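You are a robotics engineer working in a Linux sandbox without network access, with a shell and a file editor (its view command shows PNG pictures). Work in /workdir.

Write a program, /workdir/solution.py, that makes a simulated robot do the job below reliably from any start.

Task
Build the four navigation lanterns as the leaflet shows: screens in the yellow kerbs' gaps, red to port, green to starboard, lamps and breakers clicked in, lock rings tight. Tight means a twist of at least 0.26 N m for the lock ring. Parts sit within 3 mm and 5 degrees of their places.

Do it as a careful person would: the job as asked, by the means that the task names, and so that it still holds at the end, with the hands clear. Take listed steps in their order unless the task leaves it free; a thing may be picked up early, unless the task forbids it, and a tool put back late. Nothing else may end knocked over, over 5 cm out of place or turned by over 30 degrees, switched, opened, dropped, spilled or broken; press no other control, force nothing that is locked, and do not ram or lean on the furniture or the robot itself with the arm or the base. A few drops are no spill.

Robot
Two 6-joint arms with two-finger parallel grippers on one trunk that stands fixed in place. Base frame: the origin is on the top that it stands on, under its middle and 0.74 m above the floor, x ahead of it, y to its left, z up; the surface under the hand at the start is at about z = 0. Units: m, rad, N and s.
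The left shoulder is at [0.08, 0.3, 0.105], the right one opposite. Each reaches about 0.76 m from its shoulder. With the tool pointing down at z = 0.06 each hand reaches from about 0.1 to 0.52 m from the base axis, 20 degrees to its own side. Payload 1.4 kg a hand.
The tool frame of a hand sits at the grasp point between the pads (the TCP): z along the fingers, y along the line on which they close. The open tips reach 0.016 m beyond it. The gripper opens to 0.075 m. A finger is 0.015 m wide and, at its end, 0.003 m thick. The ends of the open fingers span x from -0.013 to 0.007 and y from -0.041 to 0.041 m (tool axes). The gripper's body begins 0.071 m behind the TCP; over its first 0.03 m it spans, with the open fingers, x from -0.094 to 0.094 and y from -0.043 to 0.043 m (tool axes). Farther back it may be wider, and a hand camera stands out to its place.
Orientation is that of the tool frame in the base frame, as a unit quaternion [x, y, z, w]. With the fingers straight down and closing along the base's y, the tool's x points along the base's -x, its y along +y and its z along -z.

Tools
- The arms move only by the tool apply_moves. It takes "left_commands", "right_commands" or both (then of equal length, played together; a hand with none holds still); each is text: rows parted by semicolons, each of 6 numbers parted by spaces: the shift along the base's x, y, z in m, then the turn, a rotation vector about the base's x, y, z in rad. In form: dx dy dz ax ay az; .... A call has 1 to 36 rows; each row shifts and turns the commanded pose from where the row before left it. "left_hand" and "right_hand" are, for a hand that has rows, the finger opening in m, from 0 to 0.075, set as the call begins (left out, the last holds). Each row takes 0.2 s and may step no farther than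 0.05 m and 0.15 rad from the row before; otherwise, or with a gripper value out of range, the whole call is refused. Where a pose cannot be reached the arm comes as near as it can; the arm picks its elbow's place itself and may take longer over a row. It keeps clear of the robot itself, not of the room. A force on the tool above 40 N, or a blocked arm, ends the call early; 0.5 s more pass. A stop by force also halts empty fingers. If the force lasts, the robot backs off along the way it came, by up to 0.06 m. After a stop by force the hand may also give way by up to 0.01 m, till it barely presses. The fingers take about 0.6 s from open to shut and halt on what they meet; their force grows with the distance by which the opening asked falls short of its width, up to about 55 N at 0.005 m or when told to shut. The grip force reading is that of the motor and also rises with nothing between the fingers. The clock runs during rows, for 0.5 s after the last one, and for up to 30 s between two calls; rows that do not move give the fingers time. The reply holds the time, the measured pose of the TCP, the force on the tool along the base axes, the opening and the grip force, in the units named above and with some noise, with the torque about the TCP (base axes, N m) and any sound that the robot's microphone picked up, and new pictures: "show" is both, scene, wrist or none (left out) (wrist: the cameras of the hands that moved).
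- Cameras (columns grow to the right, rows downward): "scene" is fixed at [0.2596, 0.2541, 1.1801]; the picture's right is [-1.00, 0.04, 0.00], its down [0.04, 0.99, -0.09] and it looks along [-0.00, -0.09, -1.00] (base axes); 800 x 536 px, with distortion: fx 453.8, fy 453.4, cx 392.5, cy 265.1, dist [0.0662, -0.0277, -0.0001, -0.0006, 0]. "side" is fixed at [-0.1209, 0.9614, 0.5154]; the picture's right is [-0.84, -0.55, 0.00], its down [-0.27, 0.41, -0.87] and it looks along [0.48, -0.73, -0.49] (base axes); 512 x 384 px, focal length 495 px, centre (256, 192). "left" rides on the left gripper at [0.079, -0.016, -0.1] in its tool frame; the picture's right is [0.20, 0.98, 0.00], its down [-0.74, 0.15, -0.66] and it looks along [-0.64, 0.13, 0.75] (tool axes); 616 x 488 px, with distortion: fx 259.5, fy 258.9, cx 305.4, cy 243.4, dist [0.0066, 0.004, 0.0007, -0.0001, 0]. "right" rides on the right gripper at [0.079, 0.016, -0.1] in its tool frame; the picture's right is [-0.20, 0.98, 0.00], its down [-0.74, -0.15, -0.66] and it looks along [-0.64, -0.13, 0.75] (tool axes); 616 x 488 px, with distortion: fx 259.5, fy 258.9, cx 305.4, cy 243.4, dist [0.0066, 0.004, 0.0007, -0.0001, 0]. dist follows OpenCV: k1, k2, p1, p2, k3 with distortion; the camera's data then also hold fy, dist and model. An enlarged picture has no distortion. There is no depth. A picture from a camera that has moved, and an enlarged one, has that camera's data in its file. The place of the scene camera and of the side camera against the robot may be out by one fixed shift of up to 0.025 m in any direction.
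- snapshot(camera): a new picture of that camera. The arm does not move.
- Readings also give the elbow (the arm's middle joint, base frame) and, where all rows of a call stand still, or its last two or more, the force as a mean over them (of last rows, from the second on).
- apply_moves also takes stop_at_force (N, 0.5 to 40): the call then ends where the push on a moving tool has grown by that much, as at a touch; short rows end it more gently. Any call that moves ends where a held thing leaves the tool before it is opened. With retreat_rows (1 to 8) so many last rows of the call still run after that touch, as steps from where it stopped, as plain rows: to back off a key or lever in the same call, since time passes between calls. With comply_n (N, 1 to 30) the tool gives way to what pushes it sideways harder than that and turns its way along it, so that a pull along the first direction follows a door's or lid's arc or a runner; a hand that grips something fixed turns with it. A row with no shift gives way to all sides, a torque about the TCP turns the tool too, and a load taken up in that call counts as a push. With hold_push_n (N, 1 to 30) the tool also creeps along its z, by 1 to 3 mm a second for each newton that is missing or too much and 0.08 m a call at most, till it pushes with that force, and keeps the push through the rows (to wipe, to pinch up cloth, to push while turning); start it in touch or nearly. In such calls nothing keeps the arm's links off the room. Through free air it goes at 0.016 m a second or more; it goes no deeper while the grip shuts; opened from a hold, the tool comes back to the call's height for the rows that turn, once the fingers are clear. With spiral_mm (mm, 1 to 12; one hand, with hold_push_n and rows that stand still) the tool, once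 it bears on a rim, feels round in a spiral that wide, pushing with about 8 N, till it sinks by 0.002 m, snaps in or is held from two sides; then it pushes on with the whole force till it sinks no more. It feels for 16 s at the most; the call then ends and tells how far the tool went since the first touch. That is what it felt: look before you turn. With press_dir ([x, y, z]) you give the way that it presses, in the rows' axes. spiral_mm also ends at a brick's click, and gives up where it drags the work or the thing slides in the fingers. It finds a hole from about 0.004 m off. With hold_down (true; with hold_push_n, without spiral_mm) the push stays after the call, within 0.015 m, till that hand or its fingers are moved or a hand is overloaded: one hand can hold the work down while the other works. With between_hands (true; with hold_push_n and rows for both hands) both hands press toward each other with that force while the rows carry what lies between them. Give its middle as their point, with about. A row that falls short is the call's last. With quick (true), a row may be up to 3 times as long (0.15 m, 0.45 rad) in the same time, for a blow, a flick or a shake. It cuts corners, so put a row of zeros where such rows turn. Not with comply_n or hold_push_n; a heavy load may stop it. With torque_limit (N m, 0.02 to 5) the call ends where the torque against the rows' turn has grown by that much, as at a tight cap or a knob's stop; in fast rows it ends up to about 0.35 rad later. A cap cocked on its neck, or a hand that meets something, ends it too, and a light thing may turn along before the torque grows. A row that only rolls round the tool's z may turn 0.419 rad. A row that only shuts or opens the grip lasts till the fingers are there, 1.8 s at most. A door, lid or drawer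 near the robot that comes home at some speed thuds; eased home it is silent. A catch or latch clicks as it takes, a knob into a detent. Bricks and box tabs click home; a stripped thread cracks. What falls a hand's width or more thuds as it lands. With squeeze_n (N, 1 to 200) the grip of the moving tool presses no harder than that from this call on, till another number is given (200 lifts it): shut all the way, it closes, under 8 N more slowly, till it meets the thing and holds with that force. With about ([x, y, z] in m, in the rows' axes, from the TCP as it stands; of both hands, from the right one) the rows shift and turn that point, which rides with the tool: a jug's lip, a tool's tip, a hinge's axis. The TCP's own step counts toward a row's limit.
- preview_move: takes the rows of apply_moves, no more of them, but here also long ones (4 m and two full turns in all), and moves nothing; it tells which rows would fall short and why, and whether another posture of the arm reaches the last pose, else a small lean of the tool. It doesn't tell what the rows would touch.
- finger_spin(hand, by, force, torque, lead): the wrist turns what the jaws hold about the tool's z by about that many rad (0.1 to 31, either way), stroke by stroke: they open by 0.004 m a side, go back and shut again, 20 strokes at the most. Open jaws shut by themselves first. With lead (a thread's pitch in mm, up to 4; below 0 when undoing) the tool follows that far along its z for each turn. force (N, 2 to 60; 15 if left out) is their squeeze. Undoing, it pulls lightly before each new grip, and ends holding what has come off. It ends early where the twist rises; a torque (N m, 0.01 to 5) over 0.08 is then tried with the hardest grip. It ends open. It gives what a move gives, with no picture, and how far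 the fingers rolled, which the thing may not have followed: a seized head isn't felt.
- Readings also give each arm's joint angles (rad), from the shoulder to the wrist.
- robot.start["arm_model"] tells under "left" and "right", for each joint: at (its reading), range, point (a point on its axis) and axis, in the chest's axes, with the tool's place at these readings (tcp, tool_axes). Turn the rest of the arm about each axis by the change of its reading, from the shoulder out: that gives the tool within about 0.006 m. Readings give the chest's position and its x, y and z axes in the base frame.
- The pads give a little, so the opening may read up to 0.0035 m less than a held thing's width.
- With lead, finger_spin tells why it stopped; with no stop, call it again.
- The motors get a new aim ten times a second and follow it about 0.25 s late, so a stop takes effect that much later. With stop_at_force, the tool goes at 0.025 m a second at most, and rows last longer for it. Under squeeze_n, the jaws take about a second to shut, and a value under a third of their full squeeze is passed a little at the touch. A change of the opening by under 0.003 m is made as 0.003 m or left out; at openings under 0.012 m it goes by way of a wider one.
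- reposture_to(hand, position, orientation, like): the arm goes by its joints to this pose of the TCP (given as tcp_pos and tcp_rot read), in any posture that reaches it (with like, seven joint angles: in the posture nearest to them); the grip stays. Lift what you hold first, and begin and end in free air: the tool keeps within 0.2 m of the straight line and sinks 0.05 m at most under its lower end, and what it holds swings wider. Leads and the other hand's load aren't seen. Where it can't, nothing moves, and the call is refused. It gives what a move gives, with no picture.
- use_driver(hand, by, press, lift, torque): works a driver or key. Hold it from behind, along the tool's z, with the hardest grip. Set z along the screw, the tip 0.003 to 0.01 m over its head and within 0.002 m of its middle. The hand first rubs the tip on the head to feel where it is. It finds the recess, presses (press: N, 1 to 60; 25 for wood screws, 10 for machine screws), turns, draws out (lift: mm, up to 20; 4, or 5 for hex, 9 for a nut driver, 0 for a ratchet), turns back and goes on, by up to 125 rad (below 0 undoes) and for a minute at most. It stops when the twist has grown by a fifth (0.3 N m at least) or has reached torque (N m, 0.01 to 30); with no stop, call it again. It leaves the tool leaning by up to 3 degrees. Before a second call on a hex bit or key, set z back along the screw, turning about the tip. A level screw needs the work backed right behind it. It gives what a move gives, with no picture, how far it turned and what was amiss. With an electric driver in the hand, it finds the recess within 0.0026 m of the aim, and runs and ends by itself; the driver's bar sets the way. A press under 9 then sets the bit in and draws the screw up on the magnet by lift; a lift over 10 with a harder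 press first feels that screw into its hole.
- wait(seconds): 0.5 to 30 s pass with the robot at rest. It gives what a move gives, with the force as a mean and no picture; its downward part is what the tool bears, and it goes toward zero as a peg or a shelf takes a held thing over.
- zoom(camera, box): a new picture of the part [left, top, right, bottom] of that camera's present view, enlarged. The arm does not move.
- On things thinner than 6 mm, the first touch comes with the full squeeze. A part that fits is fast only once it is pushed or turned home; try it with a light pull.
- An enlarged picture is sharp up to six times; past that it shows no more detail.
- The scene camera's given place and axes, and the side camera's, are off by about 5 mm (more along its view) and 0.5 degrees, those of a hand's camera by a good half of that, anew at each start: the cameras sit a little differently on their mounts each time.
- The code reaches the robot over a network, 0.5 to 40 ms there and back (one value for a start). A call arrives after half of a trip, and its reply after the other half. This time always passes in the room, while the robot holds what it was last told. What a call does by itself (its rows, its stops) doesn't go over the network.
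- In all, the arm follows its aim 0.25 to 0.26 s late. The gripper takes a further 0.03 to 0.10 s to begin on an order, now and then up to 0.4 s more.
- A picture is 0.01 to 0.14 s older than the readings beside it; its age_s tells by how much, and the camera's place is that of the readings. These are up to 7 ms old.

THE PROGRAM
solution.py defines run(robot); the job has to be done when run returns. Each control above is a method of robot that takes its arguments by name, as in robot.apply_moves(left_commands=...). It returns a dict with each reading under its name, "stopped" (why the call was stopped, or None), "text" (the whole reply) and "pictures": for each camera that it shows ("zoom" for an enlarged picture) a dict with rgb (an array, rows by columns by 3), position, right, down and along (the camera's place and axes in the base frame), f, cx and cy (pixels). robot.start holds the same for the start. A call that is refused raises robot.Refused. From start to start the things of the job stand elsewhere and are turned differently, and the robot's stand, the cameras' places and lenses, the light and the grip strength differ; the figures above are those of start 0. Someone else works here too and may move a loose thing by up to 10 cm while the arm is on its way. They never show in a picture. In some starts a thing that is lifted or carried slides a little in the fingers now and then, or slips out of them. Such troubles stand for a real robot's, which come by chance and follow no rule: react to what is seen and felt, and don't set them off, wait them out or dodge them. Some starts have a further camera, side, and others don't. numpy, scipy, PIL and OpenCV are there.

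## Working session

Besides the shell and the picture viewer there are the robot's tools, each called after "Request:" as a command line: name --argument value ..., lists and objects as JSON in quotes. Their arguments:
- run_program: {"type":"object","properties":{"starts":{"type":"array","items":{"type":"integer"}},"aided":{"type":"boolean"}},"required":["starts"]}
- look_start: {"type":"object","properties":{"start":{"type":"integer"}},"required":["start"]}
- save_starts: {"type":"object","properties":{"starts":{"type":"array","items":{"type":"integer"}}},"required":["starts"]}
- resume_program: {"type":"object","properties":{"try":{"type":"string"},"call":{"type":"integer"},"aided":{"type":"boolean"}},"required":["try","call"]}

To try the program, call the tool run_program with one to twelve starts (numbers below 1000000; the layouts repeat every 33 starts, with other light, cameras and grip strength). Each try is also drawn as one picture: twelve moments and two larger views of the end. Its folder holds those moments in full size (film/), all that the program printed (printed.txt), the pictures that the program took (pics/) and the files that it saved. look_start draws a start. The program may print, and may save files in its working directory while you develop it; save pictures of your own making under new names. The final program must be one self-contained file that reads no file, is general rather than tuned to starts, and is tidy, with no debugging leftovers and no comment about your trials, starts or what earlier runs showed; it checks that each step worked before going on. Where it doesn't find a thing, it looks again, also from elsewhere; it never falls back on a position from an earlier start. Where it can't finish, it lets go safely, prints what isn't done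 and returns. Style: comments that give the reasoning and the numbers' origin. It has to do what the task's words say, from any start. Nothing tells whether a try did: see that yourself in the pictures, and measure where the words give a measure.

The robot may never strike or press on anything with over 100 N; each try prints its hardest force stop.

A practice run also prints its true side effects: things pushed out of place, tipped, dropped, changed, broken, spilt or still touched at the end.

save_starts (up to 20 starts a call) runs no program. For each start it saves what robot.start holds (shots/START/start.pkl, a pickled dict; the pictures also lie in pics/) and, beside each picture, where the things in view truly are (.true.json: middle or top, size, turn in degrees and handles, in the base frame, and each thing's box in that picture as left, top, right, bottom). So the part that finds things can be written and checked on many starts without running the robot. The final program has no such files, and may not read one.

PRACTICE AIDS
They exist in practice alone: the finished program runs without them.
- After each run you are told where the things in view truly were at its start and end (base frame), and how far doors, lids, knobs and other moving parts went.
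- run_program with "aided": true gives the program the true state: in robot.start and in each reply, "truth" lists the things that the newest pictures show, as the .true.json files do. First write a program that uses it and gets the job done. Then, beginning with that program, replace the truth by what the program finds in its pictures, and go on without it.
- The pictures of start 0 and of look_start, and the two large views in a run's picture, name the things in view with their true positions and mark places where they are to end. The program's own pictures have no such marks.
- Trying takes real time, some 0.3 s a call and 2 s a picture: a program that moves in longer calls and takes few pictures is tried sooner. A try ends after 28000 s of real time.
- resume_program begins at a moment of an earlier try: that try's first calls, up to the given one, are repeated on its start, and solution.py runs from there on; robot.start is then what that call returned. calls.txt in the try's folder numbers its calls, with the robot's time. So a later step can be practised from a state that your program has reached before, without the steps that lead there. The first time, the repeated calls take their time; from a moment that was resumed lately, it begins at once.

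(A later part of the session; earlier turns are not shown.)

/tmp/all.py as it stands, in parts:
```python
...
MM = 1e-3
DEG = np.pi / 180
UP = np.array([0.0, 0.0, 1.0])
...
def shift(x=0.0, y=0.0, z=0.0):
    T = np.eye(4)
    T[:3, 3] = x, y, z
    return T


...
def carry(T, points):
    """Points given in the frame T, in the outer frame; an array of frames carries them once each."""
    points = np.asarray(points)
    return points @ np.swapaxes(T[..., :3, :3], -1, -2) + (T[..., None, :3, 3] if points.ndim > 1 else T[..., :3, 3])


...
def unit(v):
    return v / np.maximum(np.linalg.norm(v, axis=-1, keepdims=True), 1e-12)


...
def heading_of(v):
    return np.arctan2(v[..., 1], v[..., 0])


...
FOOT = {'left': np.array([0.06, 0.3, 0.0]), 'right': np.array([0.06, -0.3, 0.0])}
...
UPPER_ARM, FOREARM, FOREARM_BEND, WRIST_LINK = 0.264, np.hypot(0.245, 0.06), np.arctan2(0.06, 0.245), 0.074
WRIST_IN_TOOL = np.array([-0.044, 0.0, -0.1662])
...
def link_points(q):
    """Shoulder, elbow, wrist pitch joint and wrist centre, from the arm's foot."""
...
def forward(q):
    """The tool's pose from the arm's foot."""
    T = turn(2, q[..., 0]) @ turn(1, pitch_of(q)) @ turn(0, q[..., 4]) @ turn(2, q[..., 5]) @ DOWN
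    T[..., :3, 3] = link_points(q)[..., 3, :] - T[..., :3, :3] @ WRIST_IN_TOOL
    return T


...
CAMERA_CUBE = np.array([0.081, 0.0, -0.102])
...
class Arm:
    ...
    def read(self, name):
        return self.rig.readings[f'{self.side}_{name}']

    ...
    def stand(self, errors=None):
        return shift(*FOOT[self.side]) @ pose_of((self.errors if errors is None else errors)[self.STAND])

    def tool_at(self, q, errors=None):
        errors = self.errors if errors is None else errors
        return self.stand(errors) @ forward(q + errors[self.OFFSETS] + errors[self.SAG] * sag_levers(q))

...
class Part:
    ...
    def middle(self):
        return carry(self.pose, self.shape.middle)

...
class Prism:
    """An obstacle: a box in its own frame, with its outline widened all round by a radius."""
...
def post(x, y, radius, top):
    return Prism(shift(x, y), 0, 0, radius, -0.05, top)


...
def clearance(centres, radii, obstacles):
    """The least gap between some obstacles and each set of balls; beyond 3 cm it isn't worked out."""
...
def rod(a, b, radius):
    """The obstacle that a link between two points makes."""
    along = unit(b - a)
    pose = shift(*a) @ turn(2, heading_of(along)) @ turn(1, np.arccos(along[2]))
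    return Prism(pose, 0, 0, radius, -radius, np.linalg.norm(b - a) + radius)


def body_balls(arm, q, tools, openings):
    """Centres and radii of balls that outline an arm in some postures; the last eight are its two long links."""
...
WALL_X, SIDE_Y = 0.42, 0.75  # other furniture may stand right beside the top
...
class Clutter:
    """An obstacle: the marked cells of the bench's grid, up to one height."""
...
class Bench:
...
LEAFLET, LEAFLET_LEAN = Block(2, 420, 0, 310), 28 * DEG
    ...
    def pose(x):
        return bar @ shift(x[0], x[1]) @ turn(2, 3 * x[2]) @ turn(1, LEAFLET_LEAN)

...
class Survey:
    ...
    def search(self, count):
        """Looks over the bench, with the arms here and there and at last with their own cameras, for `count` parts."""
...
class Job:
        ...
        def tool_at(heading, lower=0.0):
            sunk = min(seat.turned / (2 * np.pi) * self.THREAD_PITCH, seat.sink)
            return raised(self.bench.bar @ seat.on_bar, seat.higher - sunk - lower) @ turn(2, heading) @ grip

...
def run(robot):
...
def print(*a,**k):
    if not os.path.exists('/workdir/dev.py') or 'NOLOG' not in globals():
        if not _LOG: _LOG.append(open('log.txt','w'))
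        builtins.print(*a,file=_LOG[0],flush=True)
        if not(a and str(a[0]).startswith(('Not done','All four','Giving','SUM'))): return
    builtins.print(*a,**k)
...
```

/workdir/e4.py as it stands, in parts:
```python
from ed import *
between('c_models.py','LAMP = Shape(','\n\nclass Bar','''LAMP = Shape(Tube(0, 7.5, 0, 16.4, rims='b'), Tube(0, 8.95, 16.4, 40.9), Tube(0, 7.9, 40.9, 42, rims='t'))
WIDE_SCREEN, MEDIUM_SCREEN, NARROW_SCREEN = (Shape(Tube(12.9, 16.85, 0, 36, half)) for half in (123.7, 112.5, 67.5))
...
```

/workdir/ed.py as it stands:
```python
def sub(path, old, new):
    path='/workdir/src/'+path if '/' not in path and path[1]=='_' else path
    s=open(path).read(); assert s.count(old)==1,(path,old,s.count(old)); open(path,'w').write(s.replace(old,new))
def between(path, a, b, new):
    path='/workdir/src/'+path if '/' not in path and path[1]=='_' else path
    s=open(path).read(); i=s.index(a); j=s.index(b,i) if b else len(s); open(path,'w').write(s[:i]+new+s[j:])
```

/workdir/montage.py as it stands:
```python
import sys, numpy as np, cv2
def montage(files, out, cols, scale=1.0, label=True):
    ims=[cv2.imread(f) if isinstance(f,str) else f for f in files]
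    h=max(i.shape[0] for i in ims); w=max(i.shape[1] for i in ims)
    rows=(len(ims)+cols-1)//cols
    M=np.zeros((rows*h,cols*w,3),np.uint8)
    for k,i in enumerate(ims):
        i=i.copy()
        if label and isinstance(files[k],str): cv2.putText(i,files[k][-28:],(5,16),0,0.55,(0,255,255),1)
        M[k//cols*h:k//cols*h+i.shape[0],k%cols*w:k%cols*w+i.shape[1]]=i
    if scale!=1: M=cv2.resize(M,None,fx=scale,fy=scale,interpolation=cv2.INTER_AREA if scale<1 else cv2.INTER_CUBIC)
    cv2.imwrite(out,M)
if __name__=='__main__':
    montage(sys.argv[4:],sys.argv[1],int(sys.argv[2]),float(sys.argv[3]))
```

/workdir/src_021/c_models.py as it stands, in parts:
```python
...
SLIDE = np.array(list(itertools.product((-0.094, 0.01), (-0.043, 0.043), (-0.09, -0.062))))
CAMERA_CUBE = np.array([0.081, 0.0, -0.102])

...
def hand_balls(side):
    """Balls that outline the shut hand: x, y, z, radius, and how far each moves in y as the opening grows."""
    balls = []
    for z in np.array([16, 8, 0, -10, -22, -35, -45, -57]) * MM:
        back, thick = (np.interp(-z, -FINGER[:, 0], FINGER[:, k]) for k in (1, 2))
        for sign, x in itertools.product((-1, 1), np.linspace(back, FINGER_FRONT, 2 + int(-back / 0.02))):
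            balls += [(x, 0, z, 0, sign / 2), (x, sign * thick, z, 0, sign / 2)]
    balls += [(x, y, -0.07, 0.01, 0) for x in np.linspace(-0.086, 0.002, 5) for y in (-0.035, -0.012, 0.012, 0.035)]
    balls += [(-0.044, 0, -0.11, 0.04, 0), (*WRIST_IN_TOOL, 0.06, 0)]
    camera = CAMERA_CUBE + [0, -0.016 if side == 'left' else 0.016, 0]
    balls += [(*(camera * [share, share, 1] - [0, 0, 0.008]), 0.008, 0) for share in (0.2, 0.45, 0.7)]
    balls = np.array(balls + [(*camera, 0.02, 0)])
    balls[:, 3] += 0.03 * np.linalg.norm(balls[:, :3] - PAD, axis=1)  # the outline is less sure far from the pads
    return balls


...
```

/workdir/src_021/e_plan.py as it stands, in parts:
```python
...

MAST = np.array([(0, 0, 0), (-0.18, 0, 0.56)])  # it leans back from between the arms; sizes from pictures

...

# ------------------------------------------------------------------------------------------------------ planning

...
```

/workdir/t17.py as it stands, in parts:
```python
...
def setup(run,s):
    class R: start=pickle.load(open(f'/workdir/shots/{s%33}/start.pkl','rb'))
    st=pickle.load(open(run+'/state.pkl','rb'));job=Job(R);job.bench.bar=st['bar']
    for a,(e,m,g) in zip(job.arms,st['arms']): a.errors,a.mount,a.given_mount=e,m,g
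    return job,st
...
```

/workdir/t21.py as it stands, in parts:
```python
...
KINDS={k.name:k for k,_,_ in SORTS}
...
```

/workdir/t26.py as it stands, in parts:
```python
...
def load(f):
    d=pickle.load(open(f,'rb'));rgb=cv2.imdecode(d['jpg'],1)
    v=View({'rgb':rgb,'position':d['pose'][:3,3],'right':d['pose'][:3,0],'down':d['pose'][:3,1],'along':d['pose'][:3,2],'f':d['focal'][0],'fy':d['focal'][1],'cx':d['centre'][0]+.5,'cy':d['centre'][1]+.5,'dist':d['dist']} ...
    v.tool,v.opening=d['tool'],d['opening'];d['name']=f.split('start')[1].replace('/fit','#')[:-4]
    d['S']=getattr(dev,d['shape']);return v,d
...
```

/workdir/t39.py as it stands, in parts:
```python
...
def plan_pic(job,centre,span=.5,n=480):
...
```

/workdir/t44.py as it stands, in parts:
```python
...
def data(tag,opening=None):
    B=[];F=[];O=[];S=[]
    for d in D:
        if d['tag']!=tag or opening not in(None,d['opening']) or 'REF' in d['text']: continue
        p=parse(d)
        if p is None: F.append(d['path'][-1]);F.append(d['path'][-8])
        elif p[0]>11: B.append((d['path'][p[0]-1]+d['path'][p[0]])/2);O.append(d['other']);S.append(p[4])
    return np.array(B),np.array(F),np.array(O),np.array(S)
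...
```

View /workdir/tmp/m.jpg

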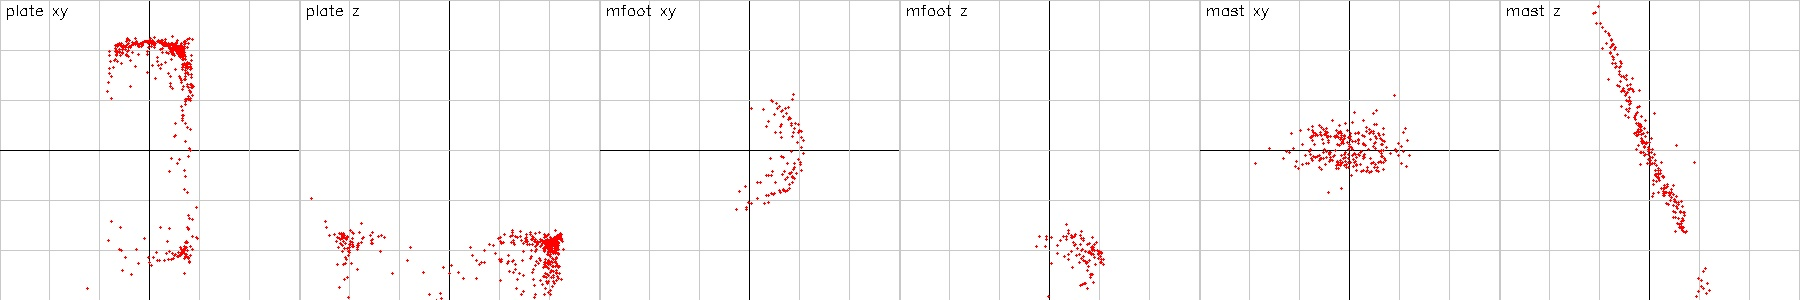

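```bash
cd /workdir && sed -n 374,392p runs/021_start80/log.txt | cut -c1-200; sed -n 455,468p runs/021_start80/log.txt | cut -c1-200; echo ==== 107; sed -n 575,700p runs/021_start107/log.txt | grep -v "sight\|survey" | cut -c1-150
```

```text
   turn 740 0.52 [-2.4 -1.1 -1.2  0.5  0.2  3.3] [-0.3, -1.1, 0.3] 0.0573
   turn 744 0.62 [-2.6 -1.3 -1.4  0.3  0.6  2.9] [-6.9, -1.3, 1.3] 0.057
   seated #138 c770 0.71 186 [-0.2 -0.1  1.1 -0.9 -0.7 -0.0] [0.71, 0.69]
== masthead lock ring t=1361 cpu=195
   black lock ring 0.91 [ -30.0 -157.6    7.1] [('L', 8, 8, 58, 0.0, 14.8, 445, 178)]
   lag left [ 0.3 -1.2  2.3  0.1 -0.7 -0.1]
   locate #139 c773 0.72 288 [-1.6 -1.8  1.3 -0.2  0.2  0.2] 
   at grip [-0.9 -0.8  6.3 -0.7 -0.0 -0.3]
masthead lock ring: the fingers came down on something at the black lock ring
   survey #140 c788 scene 19 19 []
   survey #141 c798 scene 19 19 []
   survey #142 c808 scene 19 19 []
   survey #143 c818 scene 19 19 []
   survey #144 c828 scene 19 19 []
   survey #145 c831 left 19 19 []
   survey #146 c833 left 19 19 []
   survey #147 c835 left 19 19 []
   survey #148 c837 left 19 19 []
   survey #149 c844 right 19 19 []
   turn 740 0.45 [ 0.3 -1.3 -3.8 -0.3  0.2  2.3] [3.8, -3.6, 1.6] 0.0573
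   turn 744 0.31 [-0.8 -1.9 -4.3 -0.1  0.5  2.4] [3.2, -3.5, 1.1] 0.057
   turn 748 0.52 [-0.7 -1.9 -4.4 -0.2  0.3  3.4] [2.2, -2.0, 2.4] 0.057
   turn 752 0.76 [-0.5 -1.5 -4.6 -0.4  0.1  4.5] [-4.3, 0.4, 0.0] 0.057
   seated #163 c976 0.77 181 [-0.7 -1.7  0.9 -1.7 -0.9 -0.1] [0.77, 0.8]
== starboard lock ring t=1684 cpu=263
   rake 8.7 left [754.2 221.1  13.3 654.8 183.8  17.2] [55.0 55.0 50.0 45.0 40.0 35.0 35.0] [-0.8 70.6 43.1 14.6 -5.0 88.9]
   lag left [-3.5 -1.0  5.8  0.2  0.4 -0.0]
   locate #164 c979 0.91 292 [ 7.1  0.6 -0.7 -0.2 -0.0  0.0] 
starboard lock ring: no arm reaches the ring
   lag left [ -0.2  -0.5 -14.5  -0.1   1.0   0.1]
== masthead lock ring t=1702 cpu=266
masthead lock ring: no arm reaches the ring
== starboard lock ring t=1705 cpu=268
==== 107
   at grip [-0.3  0.0 -0.6 -0.2  0.1 -0.1]
   gripped 7.1 of 8.0 41.8
   hold #181 c1138 0.76 63 [ 0.7  0.3 -2.0 -0.1 -0.7  2.6] 
   over [-0.8 -0.3 -0.7 -0.2  0.2  0.2]
   down 1.5 [ 0.7  1.4  8.2  0.3 -0.3 -0.1]
   feel 0 [ 0.1 -0.6 -1.3 -0.0  0.0 -0.4]
   feel 2 [-0.3 -0.7 -4.0 -0.3  0.3 -0.3]
   down -3.0 [-0.0  0.3  2.9  0.5 -0.2 -0.2]
   feel 0 [-0.4  0.3 -0.1  0.2 -0.0 -0.2]
   feel 2 [ 0.0 -0.0 -0.1  0.1  0.2 -0.4]
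   hold #183 c1153 0.72 64 [ 1.1  0.1 -2.4 -0.3  1.2  0.7] 
   over [-0.3  0.2  0.2 -0.0  0.1  0.3]
   down 1.5 [ 0.3  0.2 10.7  0.7 -0.5 -0.0]
   feel 0 [ 0.3 -0.0 -0.1  0.5 -0.1 -0.2]
   feel 2 [ 0.7 -0.3  0.2  0.5 -0.2 -0.4]
   hold #185 c1162 0.76 65 [ 0.5  0.1 -0.9 -0.1 -0.2  0.3] 
   over [0.1 0.1 1.5 0.2 0.1 0.1]
   down 1.5 [-1.5 -1.0  9.5  0.1 -0.5 -0.4]
   feel 0 [-0.9 -1.6 -3.3 -0.5  0.3 -0.6]
   down -3.0 [-0.6 -0.1  4.8  0.0 -0.1 -0.5]
   feel 0 [-0.8 -0.2 -0.0  0.0 -0.1 -0.4]
   feel 2 [-0.5 -0.4  0.1 -0.0  0.0 -0.5]
   hold #187 c1176 0.72 65 [ 0.1  0.1 -0.2  0.1 -0.1 -0.4] 
   over [ 1.1 -1.0 -0.2 -0.2 -0.1 -0.2]
   down 1.5 [ 0.5  0.9 11.8  0.8 -0.7 -0.1]
   feel 0 [ 0.6  0.7  0.1  0.2 -0.3  0.0]
   feel 2 [ 0.7  0.1  0.3  0.3 -0.3  0.1]
   hold #189 c1188 0.76 64 [-0.0  0.0  0.1  0.1  0.0 -0.3] 
   over [-0.3  0.2 -0.2 -0.0 -0.0  0.1]
   down 1.5 [-0.5 -0.5 11.6  0.8 -0.5  0.0]
   feel 0 [-0.7  0.1  0.3  0.0 -0.1 -0.2]
   feel 2 [-0.3 -0.0  0.3  0.1 -0.1 -0.2]
   hold #191 c1200 0.72 64 [-0.1 -0.1  0.2 -0.0 -0.1  0.1] 
   over [-0.0 -0.4 -0.2 -0.0 -0.0  0.1]
   down 1.5 [-0.2 -0.7  6.7  0.2  0.1 -0.1]
   feel 0 [-0.6 -0.4 -1.3 -0.1  0.2 -0.4]
   feel 2 [-0.7 -0.7 -1.5 -0.3  0.4 -0.6]
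stern breaker: the part does not go in
   hold #193 c1212 0.77 63 [-0.6 -0.0  0.8  0.9  0.0 -1.1] 
   set down [ 0.3  0.7  4.0  0.1 -0.1 -0.2]
== starboard breaker t=2052 cpu=103
   purple breaker 0.83 [ 248.7 -285.0   22.3] [('R', 0, 0, 8, 0.2, 9.2, 284, -68)]
   locate #194 c1223 0.93 97 [-2.3 -1.2 -0.3 -0.1 -0.0 -0.1] 
   at grip [ 0.7 -0.9 -0.1 -0.0  0.2 -0.3]
   gripped 7.1 of 8.0 40.1
   hold #195 c1232 0.74 66 [ 1.0  0.4 -1.4 -0.2  4.8  2.7] 
   over [-0.1  0.1  0.6  0.1  0.0  0.1]
   down 1.5 [ 0.3 -0.3  7.3 -0.1 -0.1 -0.2]
   feel 0 [ 0.1 -0.5 -0.1  0.0 -0.0 -0.5]
   feel 2 [-0.5  0.3 -0.1 -0.1 -0.1 -0.2]
   hold #197 c1242 0.79 64 [-0.0  0.2 -2.0  0.9 -4.0 -1.3] 
   over [-0.1 -0.0 -0.3 -0.0 -0.1  0.2]
   down 1.5 [-1.0 -1.7  3.0 -0.6  0.3 -0.1]
   down -3.0 [-0.7 -1.9  2.8 -0.5  0.2 -0.2]
   feel 0 [-0.7 -2.2 -0.1 -0.6  0.3 -0.2]
   feel 2 [-0.9 -2.1  0.1 -0.7  0.3 -0.2]
   hold #199 c1252 0.71 66 [ 1.1  0.1 -1.9 -0.3 -0.8  1.0] 
   over [-0.1  0.2 -0.1  0.1 -0.0 -0.1]
   down 1.5 [-1.1 -0.6  4.7 -0.1 -0.0 -0.3]
   feel 0 [-1.0 -1.3 -0.2 -0.1  0.2 -0.3]
   feel 2 [-0.7 -1.6 -0.1 -0.1  0.2 -0.3]
   hold #201 c1263 0.74 67 [ 0.3 -0.0 -0.6 -0.2 -0.3  0.4] 
   over [-0.2  0.1  0.3  0.1 -0.2  0.1]
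   down 1.5 [-0.2  0.1 11.4  0.4 -0.3 -0.1]
   feel 0 [-0.1  0.0  0.1  0.2 -0.0 -0.1]
   feel 2 [-1.0 -2.8 -6.1 -0.4  0.4 -0.3]
   down -3.0 [ 0.1 -0.7  4.6  0.5 -0.6 -0.3]
   feel 0 [ 0.1 -0.4  0.1  0.1 -0.2 -0.3]
   feel 2 [ 0.1 -0.5  0.1  0.3 -0.2 -0.3]
   hold #203 c1275 0.74 66 [ 0.0 -0.1 -0.1  0.0  0.1  0.6] 
   over [ 0.8  0.1 -0.5  0.1  0.0  0.0]
   down 1.5 [-0.6  0.3 11.9  0.5 -0.5 -0.2]
   feel 0 [-0.6  0.1  0.1 -0.1 -0.4 -0.2]
   feel 2 [-0.5 -0.0  0.1  0.1 -0.4 -0.3]
   hold #205 c1287 0.75 67 [ 0.1  0.0 -0.2 -0.1  0.0 -0.1] 
   over [ 0.2  0.2  0.2  0.1 -0.2  0.1]
   down 1.5 [-0.4 -0.2  5.7 -0.0  0.0 -0.3]
   feel 0 [-0.4 -0.3 -0.1 -0.1  0.1 -0.3]
   feel 2 [-0.5 -0.5 -0.1 -0.1  0.1 -0.3]
starboard breaker: the part does not go in
   hold #207 c1299 0.69 65 [-0.7 -0.1  1.0  1.0 -0.1 -0.8] 
   set down [ 0.7 -0.5  4.2  0.0 -0.1 -0.4]
== stern breaker t=2219 cpu=105
gone: ('orange breaker', array([0.2, 0.0, 0.0]))
   lag left [-0.7 -3.3  7.2 -2.0  0.6  0.8]
   lag left [-0.9 -1.1 -4.0  1.7  0.8 -0.5]
stern breaker: no arm can bring the part there
```

```bash
cd /workdir && grep -n "tips" runs/021_start107/log.txt; sed -n 520,574p runs/021_start107/log.txt | grep -v "survey\|turn " | cut -c1-150; python - <<'E'
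from montage import montage
import cv2,glob
ims=[cv2.imread(glob.glob(f'runs/021_start107/fit{n}_*.jpg')[0]) for n in (181,187,195,203)]
montage([cv2.resize(i,None,fx=.7,fy=.7) for i in ims],'tmp/m.jpg',4)
E
```

```text
3:   tips #1 c13 0.68 118 [ 2.6  1.6 -1.2 -0.1 -0.0  0.1] 
5:   tips #3 c16 0.69 236 [ 2.6  1.6 -1.2 -0.2 -0.0  0.1] 
7:   tips #5 c20 0.68 354 [ 2.6  1.7 -1.2 -0.2 -0.0  0.1] 
9:   tips #7 c23 0.69 472 [ 2.6  1.7 -1.2 -0.2 -0.0  0.1] 
15:   tips #13 c37 0.73 118 [-0.5  2.9 -2.4  0.0 -0.0  0.0] 
17:   tips #15 c40 0.67 236 [-0.4  3.0 -2.5  0.0 -0.0  0.0] 
19:   tips #17 c43 0.66 354 [-0.4  3.0 -2.6 -0.0 -0.0  0.0] 
21:   tips #19 c46 0.67 472 [-0.3  3.0 -2.6 -0.0 -0.0  0.0] 
   seated #165 c1050 0.7 185 [ 0.3 -0.7  0.8  0.5 -1.8  0.0] [0.7, 0.69]
== port breaker t=1746 cpu=99
   purple breaker 0.84 [ 248.1 -240.0   22.3] [('R', 24, 24, 8, 0.2, 14.1, 284, 201)]
   locate #166 c1053 0.88 95 [-0.1 -2.2 -0.4  0.1 -0.3 -0.6] 
   at grip [-0.1 -0.1 -0.6 -0.1 -0.1 -0.3]
   gripped 7.1 of 8.0 39.5
   hold #167 c1062 0.82 69 [-0.2  0.1 -0.4  0.1  2.6  0.7] 
   sight #168 c1064 0.84 131 [ 1.7 -0.9 -0.3 -0.0  0.1 -0.3] 
   over [-0.5 -0.7 -2.1 -0.1 -0.0  0.0]
   down 1.5 [ 0.7  0.3  6.3  0.2 -0.1 -0.2]
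   feel 0 [-0.9 -0.1 -5.6 -0.5  0.7 -0.2]
   down -3.0 [-0.4  0.2  0.6 -0.1  0.4 -0.2]
   sight #169 c1073 0.83 142 [-1.0  0.4  0.2  0.1  0.1  0.1] 
   hold #170 c1074 0.94 52 [-0.4 -0.0  0.5 -0.2 -0.0  0.1] 
   in seat [ 0.1 -0.6  0.3 -0.1  0.4 -0.3]
   seated #171 c1078 0.95 92 [ 0.5  0.0 -0.5 -2.6 -0.4  1.0] [0.95, 0.94]
   sight #172 c1081 0.97 267 [ 0.2  0.3 -0.2 -0.1 -0.1 -0.2] 
   press 12 [-0.2 -0.1  0.3 -0.0  0.1 -0.1] [0.0, 0.9, 13.1]
   !! c1087 heard: snap
   press 16 [ 0.2 -0.2 -0.8 -0.0  0.3 -0.1] [2.1, -0.8, 14.7]
== masthead breaker t=1810 cpu=100
   red breaker 0.89 [ 248.3 -195.6   22.3] [('R', 14, 14, 20, 0.0, 8.9, 284, 111)]
   locate #173 c1093 0.82 109 [-1.9 -0.1 -1.4 -0.0  0.0  0.2] 
   at grip [-0.3  0.5 -0.2 -0.1 -0.1 -0.1]
   gripped 19.2 of 20.0 38.5
   hold #174 c1102 0.78 70 [-1.7  0.2  1.6  0.1  2.8  0.0] 
   sight #175 c1104 0.9 399 [ 1.4 -0.2 -0.2  0.3 -0.0 -0.2] 
   over [ 0.3  0.0  0.5  0.0 -0.1  0.1]
   down 1.5 [ 0.6  0.1  1.0  0.2 -0.1 -0.1]
   down -3.0 [ 1.1  0.0 -1.8  0.2 -0.2 -0.1]
   sight #176 c1109 0.88 376 [-0.5  0.2 -0.0 -0.0  0.1  0.1] 
   hold #177 c1110 0.88 49 [ 0.7  0.2 -1.1  0.1 -0.3 -0.3] 
   in seat [ 0.6  0.5 -0.8  0.2 -0.7 -0.0]
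   seated #178 c1114 0.99 73 [-0.1  0.1  0.6 -0.3  1.2 -1.5] [0.99, 0.62]
   lag right [ 2.5 -1.9  1.8  0.2 -0.1 -0.8]
   sight #179 c1116 0.81 323 [ 0.5  0.5 -0.1  0.2  0.2  0.1] 
   press 12 [-0.3  0.4 -1.3 -0.3 -0.0 -0.2] [0.3, 1.2, 11.6]
   !! c1124 heard: snap
   press 16 [-1.3  0.5 -2.9 -0.6 -0.7  0.2] [-0.6, 3.5, 16.2]
== stern breaker t=1867 cpu=101
   orange breaker 0.90 [ 248.5 -329.9   22.3] [('R', 0, 0, 8, 0.2, 9.7, 284, 21)]
   locate #180 c1130 0.88 97 [-1.7 -1.6 -0.1 -0.1 -0.0 -0.2] 
```

View /workdir/tmp/m.jpg

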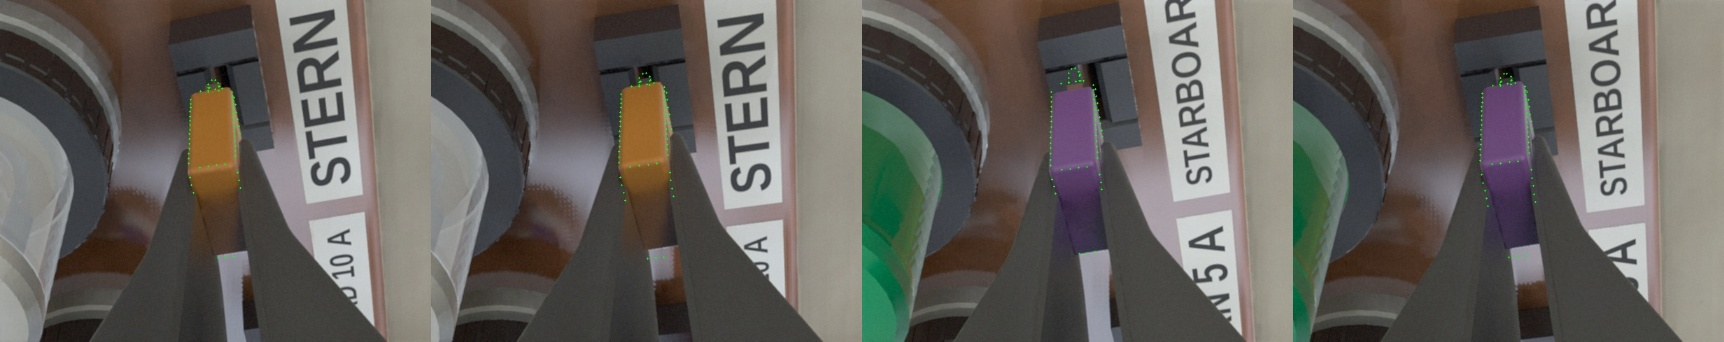

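```bash
cd /workdir && cat > t50.py <<'E'
import re,glob,sys,collections,numpy as np
np.set_printoptions(precision=1,suppress=True,linewidth=200)
num=lambda l:np.array([float(v) for v in re.search(r'\[([^\]]*)\]',l)[1].split()])
S=collections.defaultdict(list)
for f in sorted(sum((glob.glob(f'runs/{r}_start*/log.txt') for r in sys.argv[1:]),[])):
    L=open(f).read().split('\n');cur=None
    for i,l in enumerate(L):
        if l.startswith('=='): kind=re.search(r'(lamp|wide|narrow|medium|lens|ring|breaker)',l)[1];cur=None
        m=re.match(r'\s+gripped [\d.]+ of ([\d.]+)',l)
        if m: w=round(float(m[1]));cur=dict(tries=0,err=[],hold=[],f=f,i=i,feel=0,end=[]);key=(kind,w if kind=='breaker' else 0)
        if cur is None: continue
        if l.startswith('   hold'): cur['hold'].append(num(l))
        if l.startswith('   over'):
            cur['tries']+=1
            if cur['tries']==1: S[key].append(cur)
        if l.startswith('   feel'): cur['feel']+=1
        m=re.match(r'   down (-?[\d.]+)',l)
        if m and cur['tries']==1:
            if float(m[1])>-2.9 and L[i+1].startswith('   feel'): cur['err'].append(num(l)[2]-float(m[1])-5)
            if float(m[1])==-3 and not L[i+1].startswith('   feel'): cur['end'].append(num(l)[2])
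for k,v in sorted(S.items()):
    e=sum((c['err'] for c in v),[]);n=sum((c['end'] for c in v),[]);h=np.array([c['hold'][0] for c in v])
    print(k,len(v),'tries',sorted(collections.Counter(c['tries'] for c in v).items()),'hung',len(e),np.percentile(e,[10,50,90]) if e else '','end',np.percentile(n,[5,50,95]),'\n      first hold mean',h.mean(0),'sd',h.std(0))
E
python t50.py 019 021; sed -n '/^def fit_pose/,/^def best_shift/p' src/b_vision.py | head -70
```

```text
('breaker', 8) 11 tries [(1, 5), (2, 1), (3, 1), (6, 4)] hung 7 [-0.6  0.6  1.7] end [-0.4  0.1  0.9] 
      first hold mean [ 0.2  0.  -0.9 -0.2  1.6  1.1] sd [1.  0.3 1.2 0.3 1.5 1.2]
('breaker', 20) 70 tries [(1, 70)] hung 13 [-2.7 -2.3 -1.6] end [-1.9 -0.9  0.4] 
      first hold mean [-0.9 -0.   0.5  0.1  2.1  0. ] sd [0.9 0.2 1.  0.6 0.9 0.9]
('lamp', 0) 81 tries [(1, 81)] hung 7 [-2.8 -2.1 -1.2] end [-1.2 -0.6  0.2] 
      first hold mean [-0.5  0.1  0.   0.1 -0.5 -0. ] sd [0.6 0.3 0.6 0.3 0.3 0.2]
('lens', 0) 76 tries [(1, 74), (2, 2)] hung 18 [-2.6 -1.1 -0.3] end [-0.4  0.3  0.7] 
      first hold mean [-0.1  0.1 -0.   0.  -0.  -0. ] sd [0.8 0.3 1.6 0.2 0.4 0.3]
('medium', 0) 19 tries [(1, 19)] hung 4 [-0.5 -0.3 -0.1] end [-0.4  0.   0.5] 
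      first hold mean [-0.   0.  -0.2 -0.   0.4  0.1] sd [0.7 0.2 0.9 0.2 1.2 0.5]
('narrow', 0) 25 tries [(1, 25)] hung 5 [-0.4 -0.4 -0.1] end [-0.2  0.2  0.5] 
      first hold mean [ 0.6  0.1 -0.4 -0.   0.1 -0.6] sd [1.2 0.5 0.9 0.4 1.  2.3]
('ring', 0) 73 tries [(1, 67), (2, 5), (3, 1)] hung 18 [-2.4 -1.5 -0.5] end [-1.4 -0.3  2.4] 
      first hold mean [-0.1  0.   0.1  0.   0.1 -0. ] sd [1.1 0.2 0.8 0.2 0.9 0.4]
('wide', 0) 49 tries [(1, 43), (2, 5), (3, 1)] hung 26 [-1.1 -0.5  0.1] end [-0.5  0.2  0.7] 
      first hold mean [-0.4  0.  -0.4  0.   0.2 -0. ] sd [1.1 0.4 0.7 0.3 0.6 0.7]
def fit_pose(views, shape, start, frame, sigma, reaches, hidden=None, expected=None):
    """Moves a shape from `start` until its edges lie on the pictures' edges.

    The pose is expected within `sigma` (three shifts, three turns, along and about the axes of `frame`) of
    `expected`. `reaches` are the search distances of the successive passes in metres at the shape.
    """
    expected = start if expected is None else expected
    local = inv(frame) @ expected
    x = six_of(inv(frame) @ start @ inv(local))
    stiffness = np.diag(np.asarray(sigma, float) ** -2)
    support, count, information = 0.0, 0, np.zeros((6, 6))
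    for reach in reaches:
        T = frame @ pose_of(x) @ local
        rows, gaps, weights, widths, limits = [], [], [], [], []
        for view in views:
            P, pixels, normals, steps = outline_in(view, shape, T, hidden)
            if len(P) < 5:
                continue
            W = carry(T, P)
            scale = view.scale_at(np.median(W, axis=0))
            span = float(np.clip(reach * scale, 2.0, 40.0))
            gap, strength = nearest_edges(view, pixels, normals, steps, span)
            moves = [frame @ pose_of(x + 1e-5 * axis) @ local for axis in np.eye(6)]
            rows.append(np.array([((view.project(carry(M, P)) - pixels) * normals).sum(axis=1) / 1e-5
                                  for M in moves]).T)
            gaps.append(gap)
            weights.append(np.clip((strength - 1.5) / 5, 0, 1))  # grain alone gives steps of about 1.5 grey levels
            widths.append(np.full(len(P), max(span / 4, 0.5)))
            limits.append(np.full(len(P), max(0.3 * MM * scale, 1.2)))
        if not rows:
            return Fit(T, 0.0, 0, information)
        J, gap, weight, width = (np.concatenate(column) for column in (rows, gaps, weights, widths))
        dx = np.zeros(6)
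        for _ in range(6):
            # Neighbouring points err alike, so each counts as if it were good to 1.5 pixels only.
            w = weight / (1 + ((gap - J @ dx) / width) ** 2) / 1.5 ** 2
            information = J.T * w @ J
            dx = np.linalg.solve(information + stiffness, J.T * w @ gap - stiffness @ x)
        x = x + dx
        count = len(gap)
        support = float(np.mean(np.minimum(2 * weight, 1) * (np.abs(gap - J @ dx) < np.concatenate(limits))))
    return Fit(frame @ pose_of(x) @ local, support, count, information)


def shift_scores(view, shape, T, span, hidden=None):
    """Slides a shape's outline over the picture by up to `span` pixels; gives the shifts and how well each fits."""
    P, pixels, normals, steps = outline_in(view, shape, T, hidden)
    if len(P) < 10:
        return np.zeros((1, 2)), np.zeros(1)
    stride = float(np.clip(np.round(span / 10), 1, 3))
    pick = np.linspace(0, len(P) - 1, min(len(P), 160 if span < 50 else 400)).astype(int)
    pixels, normals, steps = pixels[pick], normals[pick], None if steps is None else steps[pick]
    line = np.arange(-int(span / stride), int(span / stride) + 1) * stride
    slides = np.array([s for s in itertools.product(line, line) if np.hypot(*s) <= span + 1])
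    at = pixels[:, None] + slides[None]
    across = normals[:, None] * stride
    strength = edge_strength(view.sample(at + across, stride) - view.sample(at - across, stride), steps)
    return slides, (strength / (np.abs(strength) + 15)).mean(axis=0)  # saturates: many edges beat a few bright ones


def best_shift(view, shape, T, reach, hidden=None):
```

```bash
cd /workdir && cat > t51.py <<'E'
from t21 import *
import t21
def run_job(run):
    s=int(run.split('start')[-1]);job,st=setup(run,s);b=job.bench;S=job.survey;S.leaflet=st['leaflet']
    b.parts=[Part(KINDS[k],c,T,sc) for k,c,T,sc,_ in st['parts']]
    solid=lambda m:cv2.morphologyEx(cv2.morphologyEx(m.view(np.uint8),cv2.MORPH_CLOSE,np.ones((2,2))),cv2.MORPH_OPEN,np.ones((3,3))).view(bool)
    b.clutter=[Clutter(b.bar,solid(st['wooden']),.018),Clutter(b.bar,solid(st['strange']),.055)];b.unseen=Clutter(b.bar,~st['seen'],.055)
    b.fixtures=[Prism(b.bar@shift(WALL_X+.5),.5,1.5,0,-1,2),*(Prism(b.bar@shift(y=k*(SIDE_Y+.5)),1.5,.5,0,-1,2) for k in(-1,1)),Prism(S.leaflet@shift(.1),.104,LEAFLET.y+5*MM,0,-.01,LEAFLET.top+.01)]
    for a in job.arms:
        a.reading=a.aim=forward(a.parked);a.may_swing=lambda g:True
        def swing(goals,a=a,opening=None,**k):
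            a.reading=a.aim=forward(goals[-1])
            if opening is not None: a.opening=opening
        a.swing=swing;a.set_fingers=lambda o,s=None,a=a:setattr(a,'opening',o)
    return job
def near(job,xy): return min(job.bench.parts,key=lambda p:np.linalg.norm(p.middle()[:2]*1000-xy))
if __name__=='__main__':
    from t39 import plan_pic
    ims=[]
    for s,xy in((80,(700,300)),(81,(700,-230)),(81,(30,160)),(85,(145,337)),(108,(41,-167))):
        job=run_job(f'runs/021_start{s}');im,px=plan_pic(job,np.array(xy)/1000,.5,340);ims.append(im);p=near(job,xy);print(s,p,p.middle()/MM,heading_of(p.pose[:3,2])/DEG,[a.stand()[:3,3]/MM for a in job.arms])
    montage(ims,'tmp/m.jpg',5)
E
python t51.py; ls runs/021_start80/*survey.jpg | head -3
```

```text
80 white lamp [664.2 214.0   8.8] 0.0 [array([ 47.4, 290.7,   0.7]), array([  54.8, -309.7,    1.3])]
81 clear lens [ 651.4 -263.8   25.0] 0.0 [array([ 65.5, 282.6,  -2.6]), array([  86.7, -316.4,   -5.3])]
81 white lamp [  7.0 160.9   8.8] -45.000000000000014 [array([ 65.5, 282.6,  -2.6]), array([  86.7, -316.4,   -5.3])]
85 white lamp [146.2 318.3  21.0] 0.0 [array([ 69.5, 294.1,  -4.3]), array([  46.0, -308.8,   -0.3])]
108 green lens [  41.7 -167.4   25.0] 0.0 [array([ 75.6, 294.3,  -7.2]), array([  56.0, -304.0,    0.4])]
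runs/021_start80/fit027_survey.jpg
runs/021_start80/fit088_survey.jpg
runs/021_start80/fit140_survey.jpg
```

View /workdir/tmp/m.jpg

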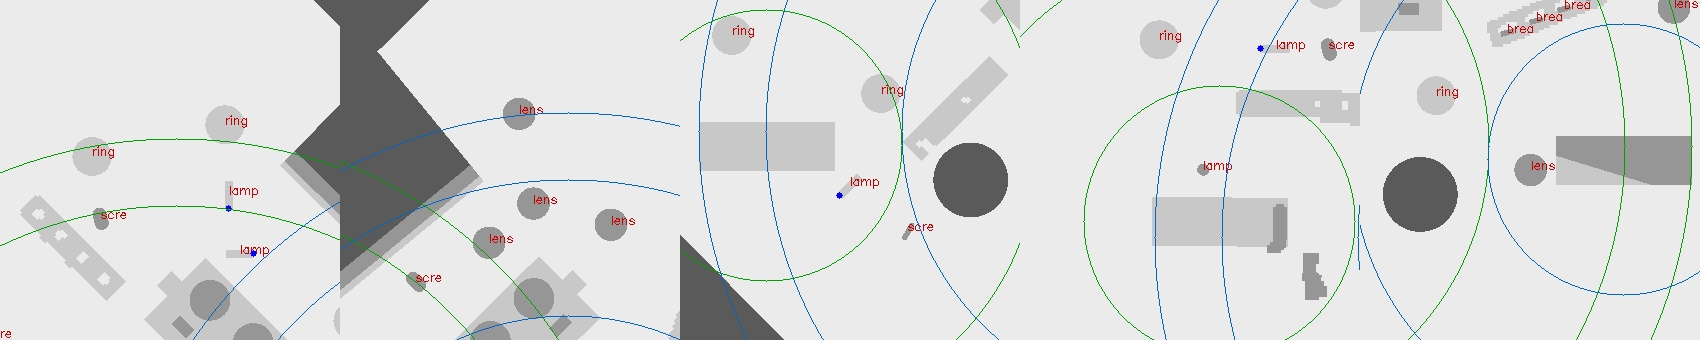

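```bash
cd /workdir && python - <<'E'
from ed import *
sub('c_models',"CAMERA_CUBE = np.array([0.081, 0.0, -0.102])","CAMERA_CUBE = np.array([0.088, 0.02, -0.109])  # of the right hand; the left one's is mirrored")
sub('c_models','''    balls += [(-0.044, 0, -0.11, 0.04, 0), (*WRIST_IN_TOOL, 0.06, 0)]
    camera = CAMERA_CUBE + [0, -0.016 if side == 'left' else 0.016, 0]
    balls += [(*(camera * [share, share, 1] - [0, 0, 0.008]), 0.008, 0) for share in (0.2, 0.45, 0.7)]
    balls = np.array(balls + [(*camera, 0.02, 0)])
''','''    balls += [(-0.044, 0, -0.11, 0.036, 0), (*WRIST_IN_TOOL, 0.045, 0)]
    camera = CAMERA_CUBE * [1, -1 if side == 'left' else 1, 1]
    balls += [(*camera * [share, share, 1], 0.008, 0) for share in (0.2, 0.45, 0.7)]
    balls = np.array(balls + [(*camera, 0.017, 0)])
''')
between('e_plan','MAST = np.array','# ------------------------------------------------------------------------------------------------------ planning','''# The robot keeps clear of itself by an outline of its own. These sizes are fitted to what preview_move refuses.
MAST = np.array([(0.03, 0, 0), (-0.184, 0, 0.56)])  # it leans back from between the arms


def trunk_of(arm):
    return shift(*(arm.stand()[:3, 3] + arm.other.stand()[:3, 3]) / 2 - [FOOT[arm.side][0], 0, 0])


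def robot_stand(arm):
    """The mast with its foot, and the boxes round the arms' foot plates."""
    trunk = trunk_of(arm)
    return [rod(*carry(trunk, MAST), 0.028), post(*trunk[:2, 3], 0.053, 0.056),
            *(Prism(one.stand(), 0.036, 0.106, 0, -0.05, 0.063) for one in (arm, arm.other))]


def upper_arm_distance(P, shoulder, elbow, foot):
    """From some points to an upper arm: a rod 20 mm behind the line of its joints, thicker at the shoulder."""
    along = unit(elbow - shoulder)
    P = P - shoulder - 0.02 * np.cross(along, unit(np.cross(UP, shoulder - foot)))
    way = np.clip((P * along).sum(axis=-1, keepdims=True), 0, UPPER_ARM)
    return np.linalg.norm(P - way * along, axis=-1) - np.interp(way[..., 0], [0, 0.1], [0.067, 0.054])


def robot_gap(arm, centres, radii, berths=None):
    """The gap, good to 6 mm and up to 6 cm, from an arm's balls to the rest of the robot.

    The other arm is parked, or else stands in the best of some postures.
    """
    radii = radii - np.minimum(0.6 * radii, 0.009)  # the robot's outline of the hand has no allowance
    elbow = centres[:, -5:-4]
    own = upper_arm_distance(centres[:, :-8], (4 * centres[:, -8:-7] - elbow) / 3, elbow, arm.stand()[:3, 3]) - radii[:-8]
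    gap = np.full(len(centres), -np.inf)
    for q in [arm.other.parked] if berths is None else berths:
        near = gap < 0
        joints = [*carry(arm.other.stand(), link_points(q)), arm.other.tool_at(q)[:3, 3]]
        links = [rod(a, b, radius) for a, b, radius in zip(joints, joints[1:], (0.07, 0.055, 0.055, 0.075))]
        gap[near] = np.maximum(gap[near], clearance(centres[near], radii + 0.03, links))
    gap = np.minimum(gap, clearance(centres, radii + 0.03, robot_stand(arm)))
    return np.minimum(0.03 + gap, own.min(axis=1, initial=1))


''')
E
cat > t52.py <<'E'
from t44 import *
class R: start=pickle.load(open('/workdir/shots/0/start.pkl','rb'))
job=Job(R);L,Rr=job.arms
for a in job.arms: a.errors=np.zeros(24)
for tag in('own','mast','other'):
    for o in(.075,.02):
        B,F,O,_=data(tag,o)
        if not len(B): continue
        if tag=='other':
            g=[]
            for q,qo in zip(B,O): Rr.parked=qo;g.append(robot_gap(L,*body_balls(L,q[None],L.tool_at(q[None]),o))[0])
            g=np.array(g)
        else: g=robot_gap(L,*body_balls(L,B,L.tool_at(B),o))
        print(tag,o,np.percentile(g/MM,[1,5,25,50,75,90,95,99]))
E
python t52.py; sed -n '/    def cover(/,/    def shows/p' src/b_vision.py
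```

```text
own 0.075 [-14.6  -8.6   2.6   8.8  12.8  19.7  25.8  35.0]
own 0.02 [-14.1  -8.8   0.3   4.9   9.5  16.6  21.4  30.7]
mast 0.075 [-23.8 -17.6  -7.2   5.7  14.0  19.2  22.0  32.8]
mast 0.02 [-37.6 -18.5  -7.4   4.4  13.6  20.1  27.2  38.4]
other 0.075 [-51.5 -35.9 -20.8 -10.6   3.5  12.9  19.9  29.0]
    def cover(self, points, margin=2):
        """Marks the outline of a convex thing as hiding whatever lies behind it."""
        outline = cv2.convexHull(np.round(self.project(points)).astype(np.int32))
        cv2.fillConvexPoly(self.covered, outline, 1)
        cv2.polylines(self.covered, [outline], True, 1, 2 * margin)

    def cover_balls(self, centres, radius):
        """Marks the convex thing that some balls of one radius span, as far as it lies ahead of the camera."""
        ball = radius * unit(np.array([p for p in itertools.product((-1, 0, 1), repeat=3) if any(p)]))
        points = (np.array(centres)[:, None] + ball).reshape(-1, 3)
        ahead = carry(inv(self.pose), points)[:, 2] > 0.02
        if ahead.any():
            self.cover(points[ahead], 1)

    def enlarged(self, power):
        """The same view with `power` times the pixels each way and without distortion."""
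        large = View({'rgb': np.zeros((*self.size[::-1] * power, 3), np.uint8), 'position': self.pose[:3, 3],
                      **dict(zip(('right', 'down', 'along'), self.pose[:3, :3].T)), 'f': self.focal[0] * power,
                      'cx': (self.centre[0] + 0.5) * power, 'cy': (self.centre[1] + 0.5) * power})
        rays = (self.pixels() - self.centre) / self.focal[0]
        source = self.project(carry(self.pose, np.insert(rays, 2, 1, axis=-1))).astype(np.float32)
        large.rgb = self.sample(cv2.resize(source, tuple(large.size)), 0.3).astype(np.uint8)
        return large

    def paste(self, piece):
        """Pastes in an enlarged picture from the same camera, brought to this one's exposure; gives its place."""
        scale = self.focal / piece.focal
        M = np.c_[np.diag(scale), self.centre - scale * piece.centre]
        inside = cv2.warpAffine(np.ones(piece.rgb.shape[:2], np.uint8), M, tuple(self.size), flags=cv2.INTER_NEAREST) > 0
        colours = cv2.warpAffine(piece.rgb, M, tuple(self.size), borderMode=cv2.BORDER_REPLICATE)[inside]
        gain = np.median((self.rgb[inside] + 1.0) / (colours + 1.0), axis=0)
        self.rgb[inside] = np.minimum(colours * gain, 255)
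        return inside

    def smooth(self, blur):
        if blur not in self._smooth:
            self._smooth[blur] = cv2.GaussianBlur(self.rgb.astype(np.float32), (0, 0), blur)
        return self._smooth[blur]

    def sample(self, pixels, blur=1.0):
        """Colours at a two-dimensional array of pixel places."""
        pixels = pixels.astype(np.float32)
        return cv2.remap(self.smooth(blur), pixels[..., 0], pixels[..., 1], cv2.INTER_LINEAR,
                         borderMode=cv2.BORDER_REPLICATE)

    def scale_at(self, point):
        """Pixels to the metre at a point."""
        return self.focal[0] / max((point - self.pose[:3, 3]) @ self.pose[:3, 2], 0.02)


def outline_in(view, shape, T, hidden=None):
    """A shape's visible edge points: in its own frame, as pixels, their normals in the picture, colour steps."""
    P, tangents, steps = shape.wires(carry(inv(T), view.pose[:3, 3]))
    W = carry(T, P)
    pixels = view.project(W)
    along = unit(view.project(carry(T, P + 1e-4 * tangents)) - pixels)
    keep = view.shows(pixels)
    if hidden is not None and keep.any():
        keep[keep] = ~hidden(sight_lines(W[keep], view.pose[:3, 3], 0.09)).any(axis=1)
    return P[keep], pixels[keep], np.c_[along[:, 1], -along[:, 0]][keep], None if steps is None else steps[keep]


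def edge_strength(change, steps):
    """How strongly a colour change looks like the edge; rows of `change` belong to rows of `steps`."""
    if steps is None:
        return np.linalg.norm(change, axis=-1)
    return (change * steps[:, None]).sum(axis=-1)


def nearest_edges(view, pixels, normals, steps, reach):
    """For each point, how far along its normal the best edge lies (pixels) and how strong that is."""
    offsets = np.arange(-np.ceil(reach) - 1, np.ceil(reach) + 1.1, 0.5)
    colours = view.sample(pixels[:, None] + normals[:, None] * offsets[None, :, None], 1.0)
    strength = edge_strength(colours[:, 2:] - colours[:, :-2], steps)
    before, here, after = strength[:, :-2], strength[:, 1:-1], strength[:, 2:]
    offsets = offsets[2:-2]
    # A weak edge where the model expects one counts for as much as a strong one at the end of the search.
    merit = np.where((here >= before) & (here >= after), np.maximum(here, 0), 0) ** 0.5 / (1 + (offsets / reach) ** 2)
    best = merit.argmax(axis=1)
    row = np.arange(len(pixels))
    a, b, c = before[row, best], here[row, best], after[row, best]
    found = merit[row, best] > 0
    return offsets[best] + found * 0.25 * (a - c) / np.minimum(a - 2 * b + c, -1e-6), np.where(found, b, 0)


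class Fit:
    """A fitted pose, the share of the model's edges found in the pictures, and how well each axis is known."""

    def __init__(self, pose, support, count=0, information=None):
        self.pose, self.support, self.count, self.information = pose, support, count, information


def fit_pose(views, shape, start, frame, sigma, reaches, hidden=None, expected=None):
    """Moves a shape from `start` until its edges lie on the pictures' edges.

    The pose is expected within `sigma` (three shifts, three turns, along and about the axes of `frame`) of
    `expected`. `reaches` are the search distances of the successive passes in metres at the shape.
    """
    expected = start if expected is None else expected
    local = inv(frame) @ expected
    x = six_of(inv(frame) @ start @ inv(local))
    stiffness = np.diag(np.asarray(sigma, float) ** -2)
    support, count, information = 0.0, 0, np.zeros((6, 6))
    for reach in reaches:
        T = frame @ pose_of(x) @ local
        rows, gaps, weights, widths, limits = [], [], [], [], []
        for view in views:
            P, pixels, normals, steps = outline_in(view, shape, T, hidden)
            if len(P) < 5:
                continue
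            W = carry(T, P)
            scale = view.scale_at(np.median(W, axis=0))
            span = float(np.clip(reach * scale, 2.0, 40.0))
            gap, strength = nearest_edges(view, pixels, normals, steps, span)
            moves = [frame @ pose_of(x + 1e-5 * axis) @ local for axis in np.eye(6)]
            rows.append(np.array([((view.project(carry(M, P)) - pixels) * normals).sum(axis=1) / 1e-5
                                  for M in moves]).T)
            gaps.append(gap)
            weights.append(np.clip((strength - 1.5) / 5, 0, 1))  # grain alone gives steps of about 1.5 grey levels
            widths.append(np.full(len(P), max(span / 4, 0.5)))
            limits.append(np.full(len(P), max(0.3 * MM * scale, 1.2)))
        if not rows:
            return Fit(T, 0.0, 0, information)
        J, gap, weight, width = (np.concatenate(column) for column in (rows, gaps, weights, widths))
        dx = np.zeros(6)
        for _ in range(6):
            # Neighbouring points err alike, so each counts as if it were good to 1.5 pixels only.
            w = weight / (1 + ((gap - J @ dx) / width) ** 2) / 1.5 ** 2
            information = J.T * w @ J
            dx = np.linalg.solve(information + stiffness, J.T * w @ gap - stiffness @ x)
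        x = x + dx
        count = len(gap)
        support = float(np.mean(np.minimum(2 * weight, 1) * (np.abs(gap - J @ dx) < np.concatenate(limits))))
    return Fit(frame @ pose_of(x) @ local, support, count, information)


def shift_scores(view, shape, T, span, hidden=None):
    """Slides a shape's outline over the picture by up to `span` pixels; gives the shifts and how well each fits."""
    P, pixels, normals, steps = outline_in(view, shape, T, hidden)
    if len(P) < 10:
        return np.zeros((1, 2)), np.zeros(1)
    stride = float(np.clip(np.round(span / 10), 1, 3))
    pick = np.linspace(0, len(P) - 1, min(len(P), 160 if span < 50 else 400)).astype(int)
    pixels, normals, steps = pixels[pick], normals[pick], None if steps is None else steps[pick]
    line = np.arange(-int(span / stride), int(span / stride) + 1) * stride
    slides = np.array([s for s in itertools.product(line, line) if np.hypot(*s) <= span + 1])
    at = pixels[:, None] + slides[None]
    across = normals[:, None] * stride
    strength = edge_strength(view.sample(at + across, stride) - view.sample(at - across, stride), steps)
    return slides, (strength / (np.abs(strength) + 15)).mean(axis=0)  # saturates: many edges beat a few bright ones


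def best_shift(view, shape, T, reach, hidden=None):
    """The best score and pixel shift of a shape's outline within `reach` (m)."""
    slides, scores = shift_scores(view, shape, T, min(reach * view.scale_at(T[:3, 3]), 100), hidden)
    return float(scores.max()), slides[scores.argmax()]


def likely_shifts(view, shape, T, span, count):
    """The best few pixel shifts of a shape's outline that lie well apart."""
    slides, scores = shift_scores(view, shape, T, span)
    for _ in range(count):
        best = slides[scores.argmax()]
        scores[np.linalg.norm(slides - best, axis=1) < span / 5] = -np.inf
        yield best


def slid(view, T, pixels, point, level=True):
    """The pose T shifted so that `point` moves by `pixels` in the picture: level, or else square to the view."""
    axes = np.eye(3)[:2] if level else view.pose[:3, :2].T
    J = np.array([view.project(point + 1e-3 * axis) - view.project(point) for axis in axes]).T / 1e-3
    return shift(*(np.linalg.solve(J, pixels) @ axes)) @ T
Traceback (most recent call last):
  File "<stdin>", line 2, in <module>
  File "/workdir/ed.py", line 3, in sub
    s=open(path).read(); assert s.count(old)==1,(path,old,s.count(old)); open(path,'w').write(s.replace(old,new))
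      ~~~~^^^^^^
FileNotFoundError: [Errno 2] No such file or directory: '/workdir/src/c_models'
```

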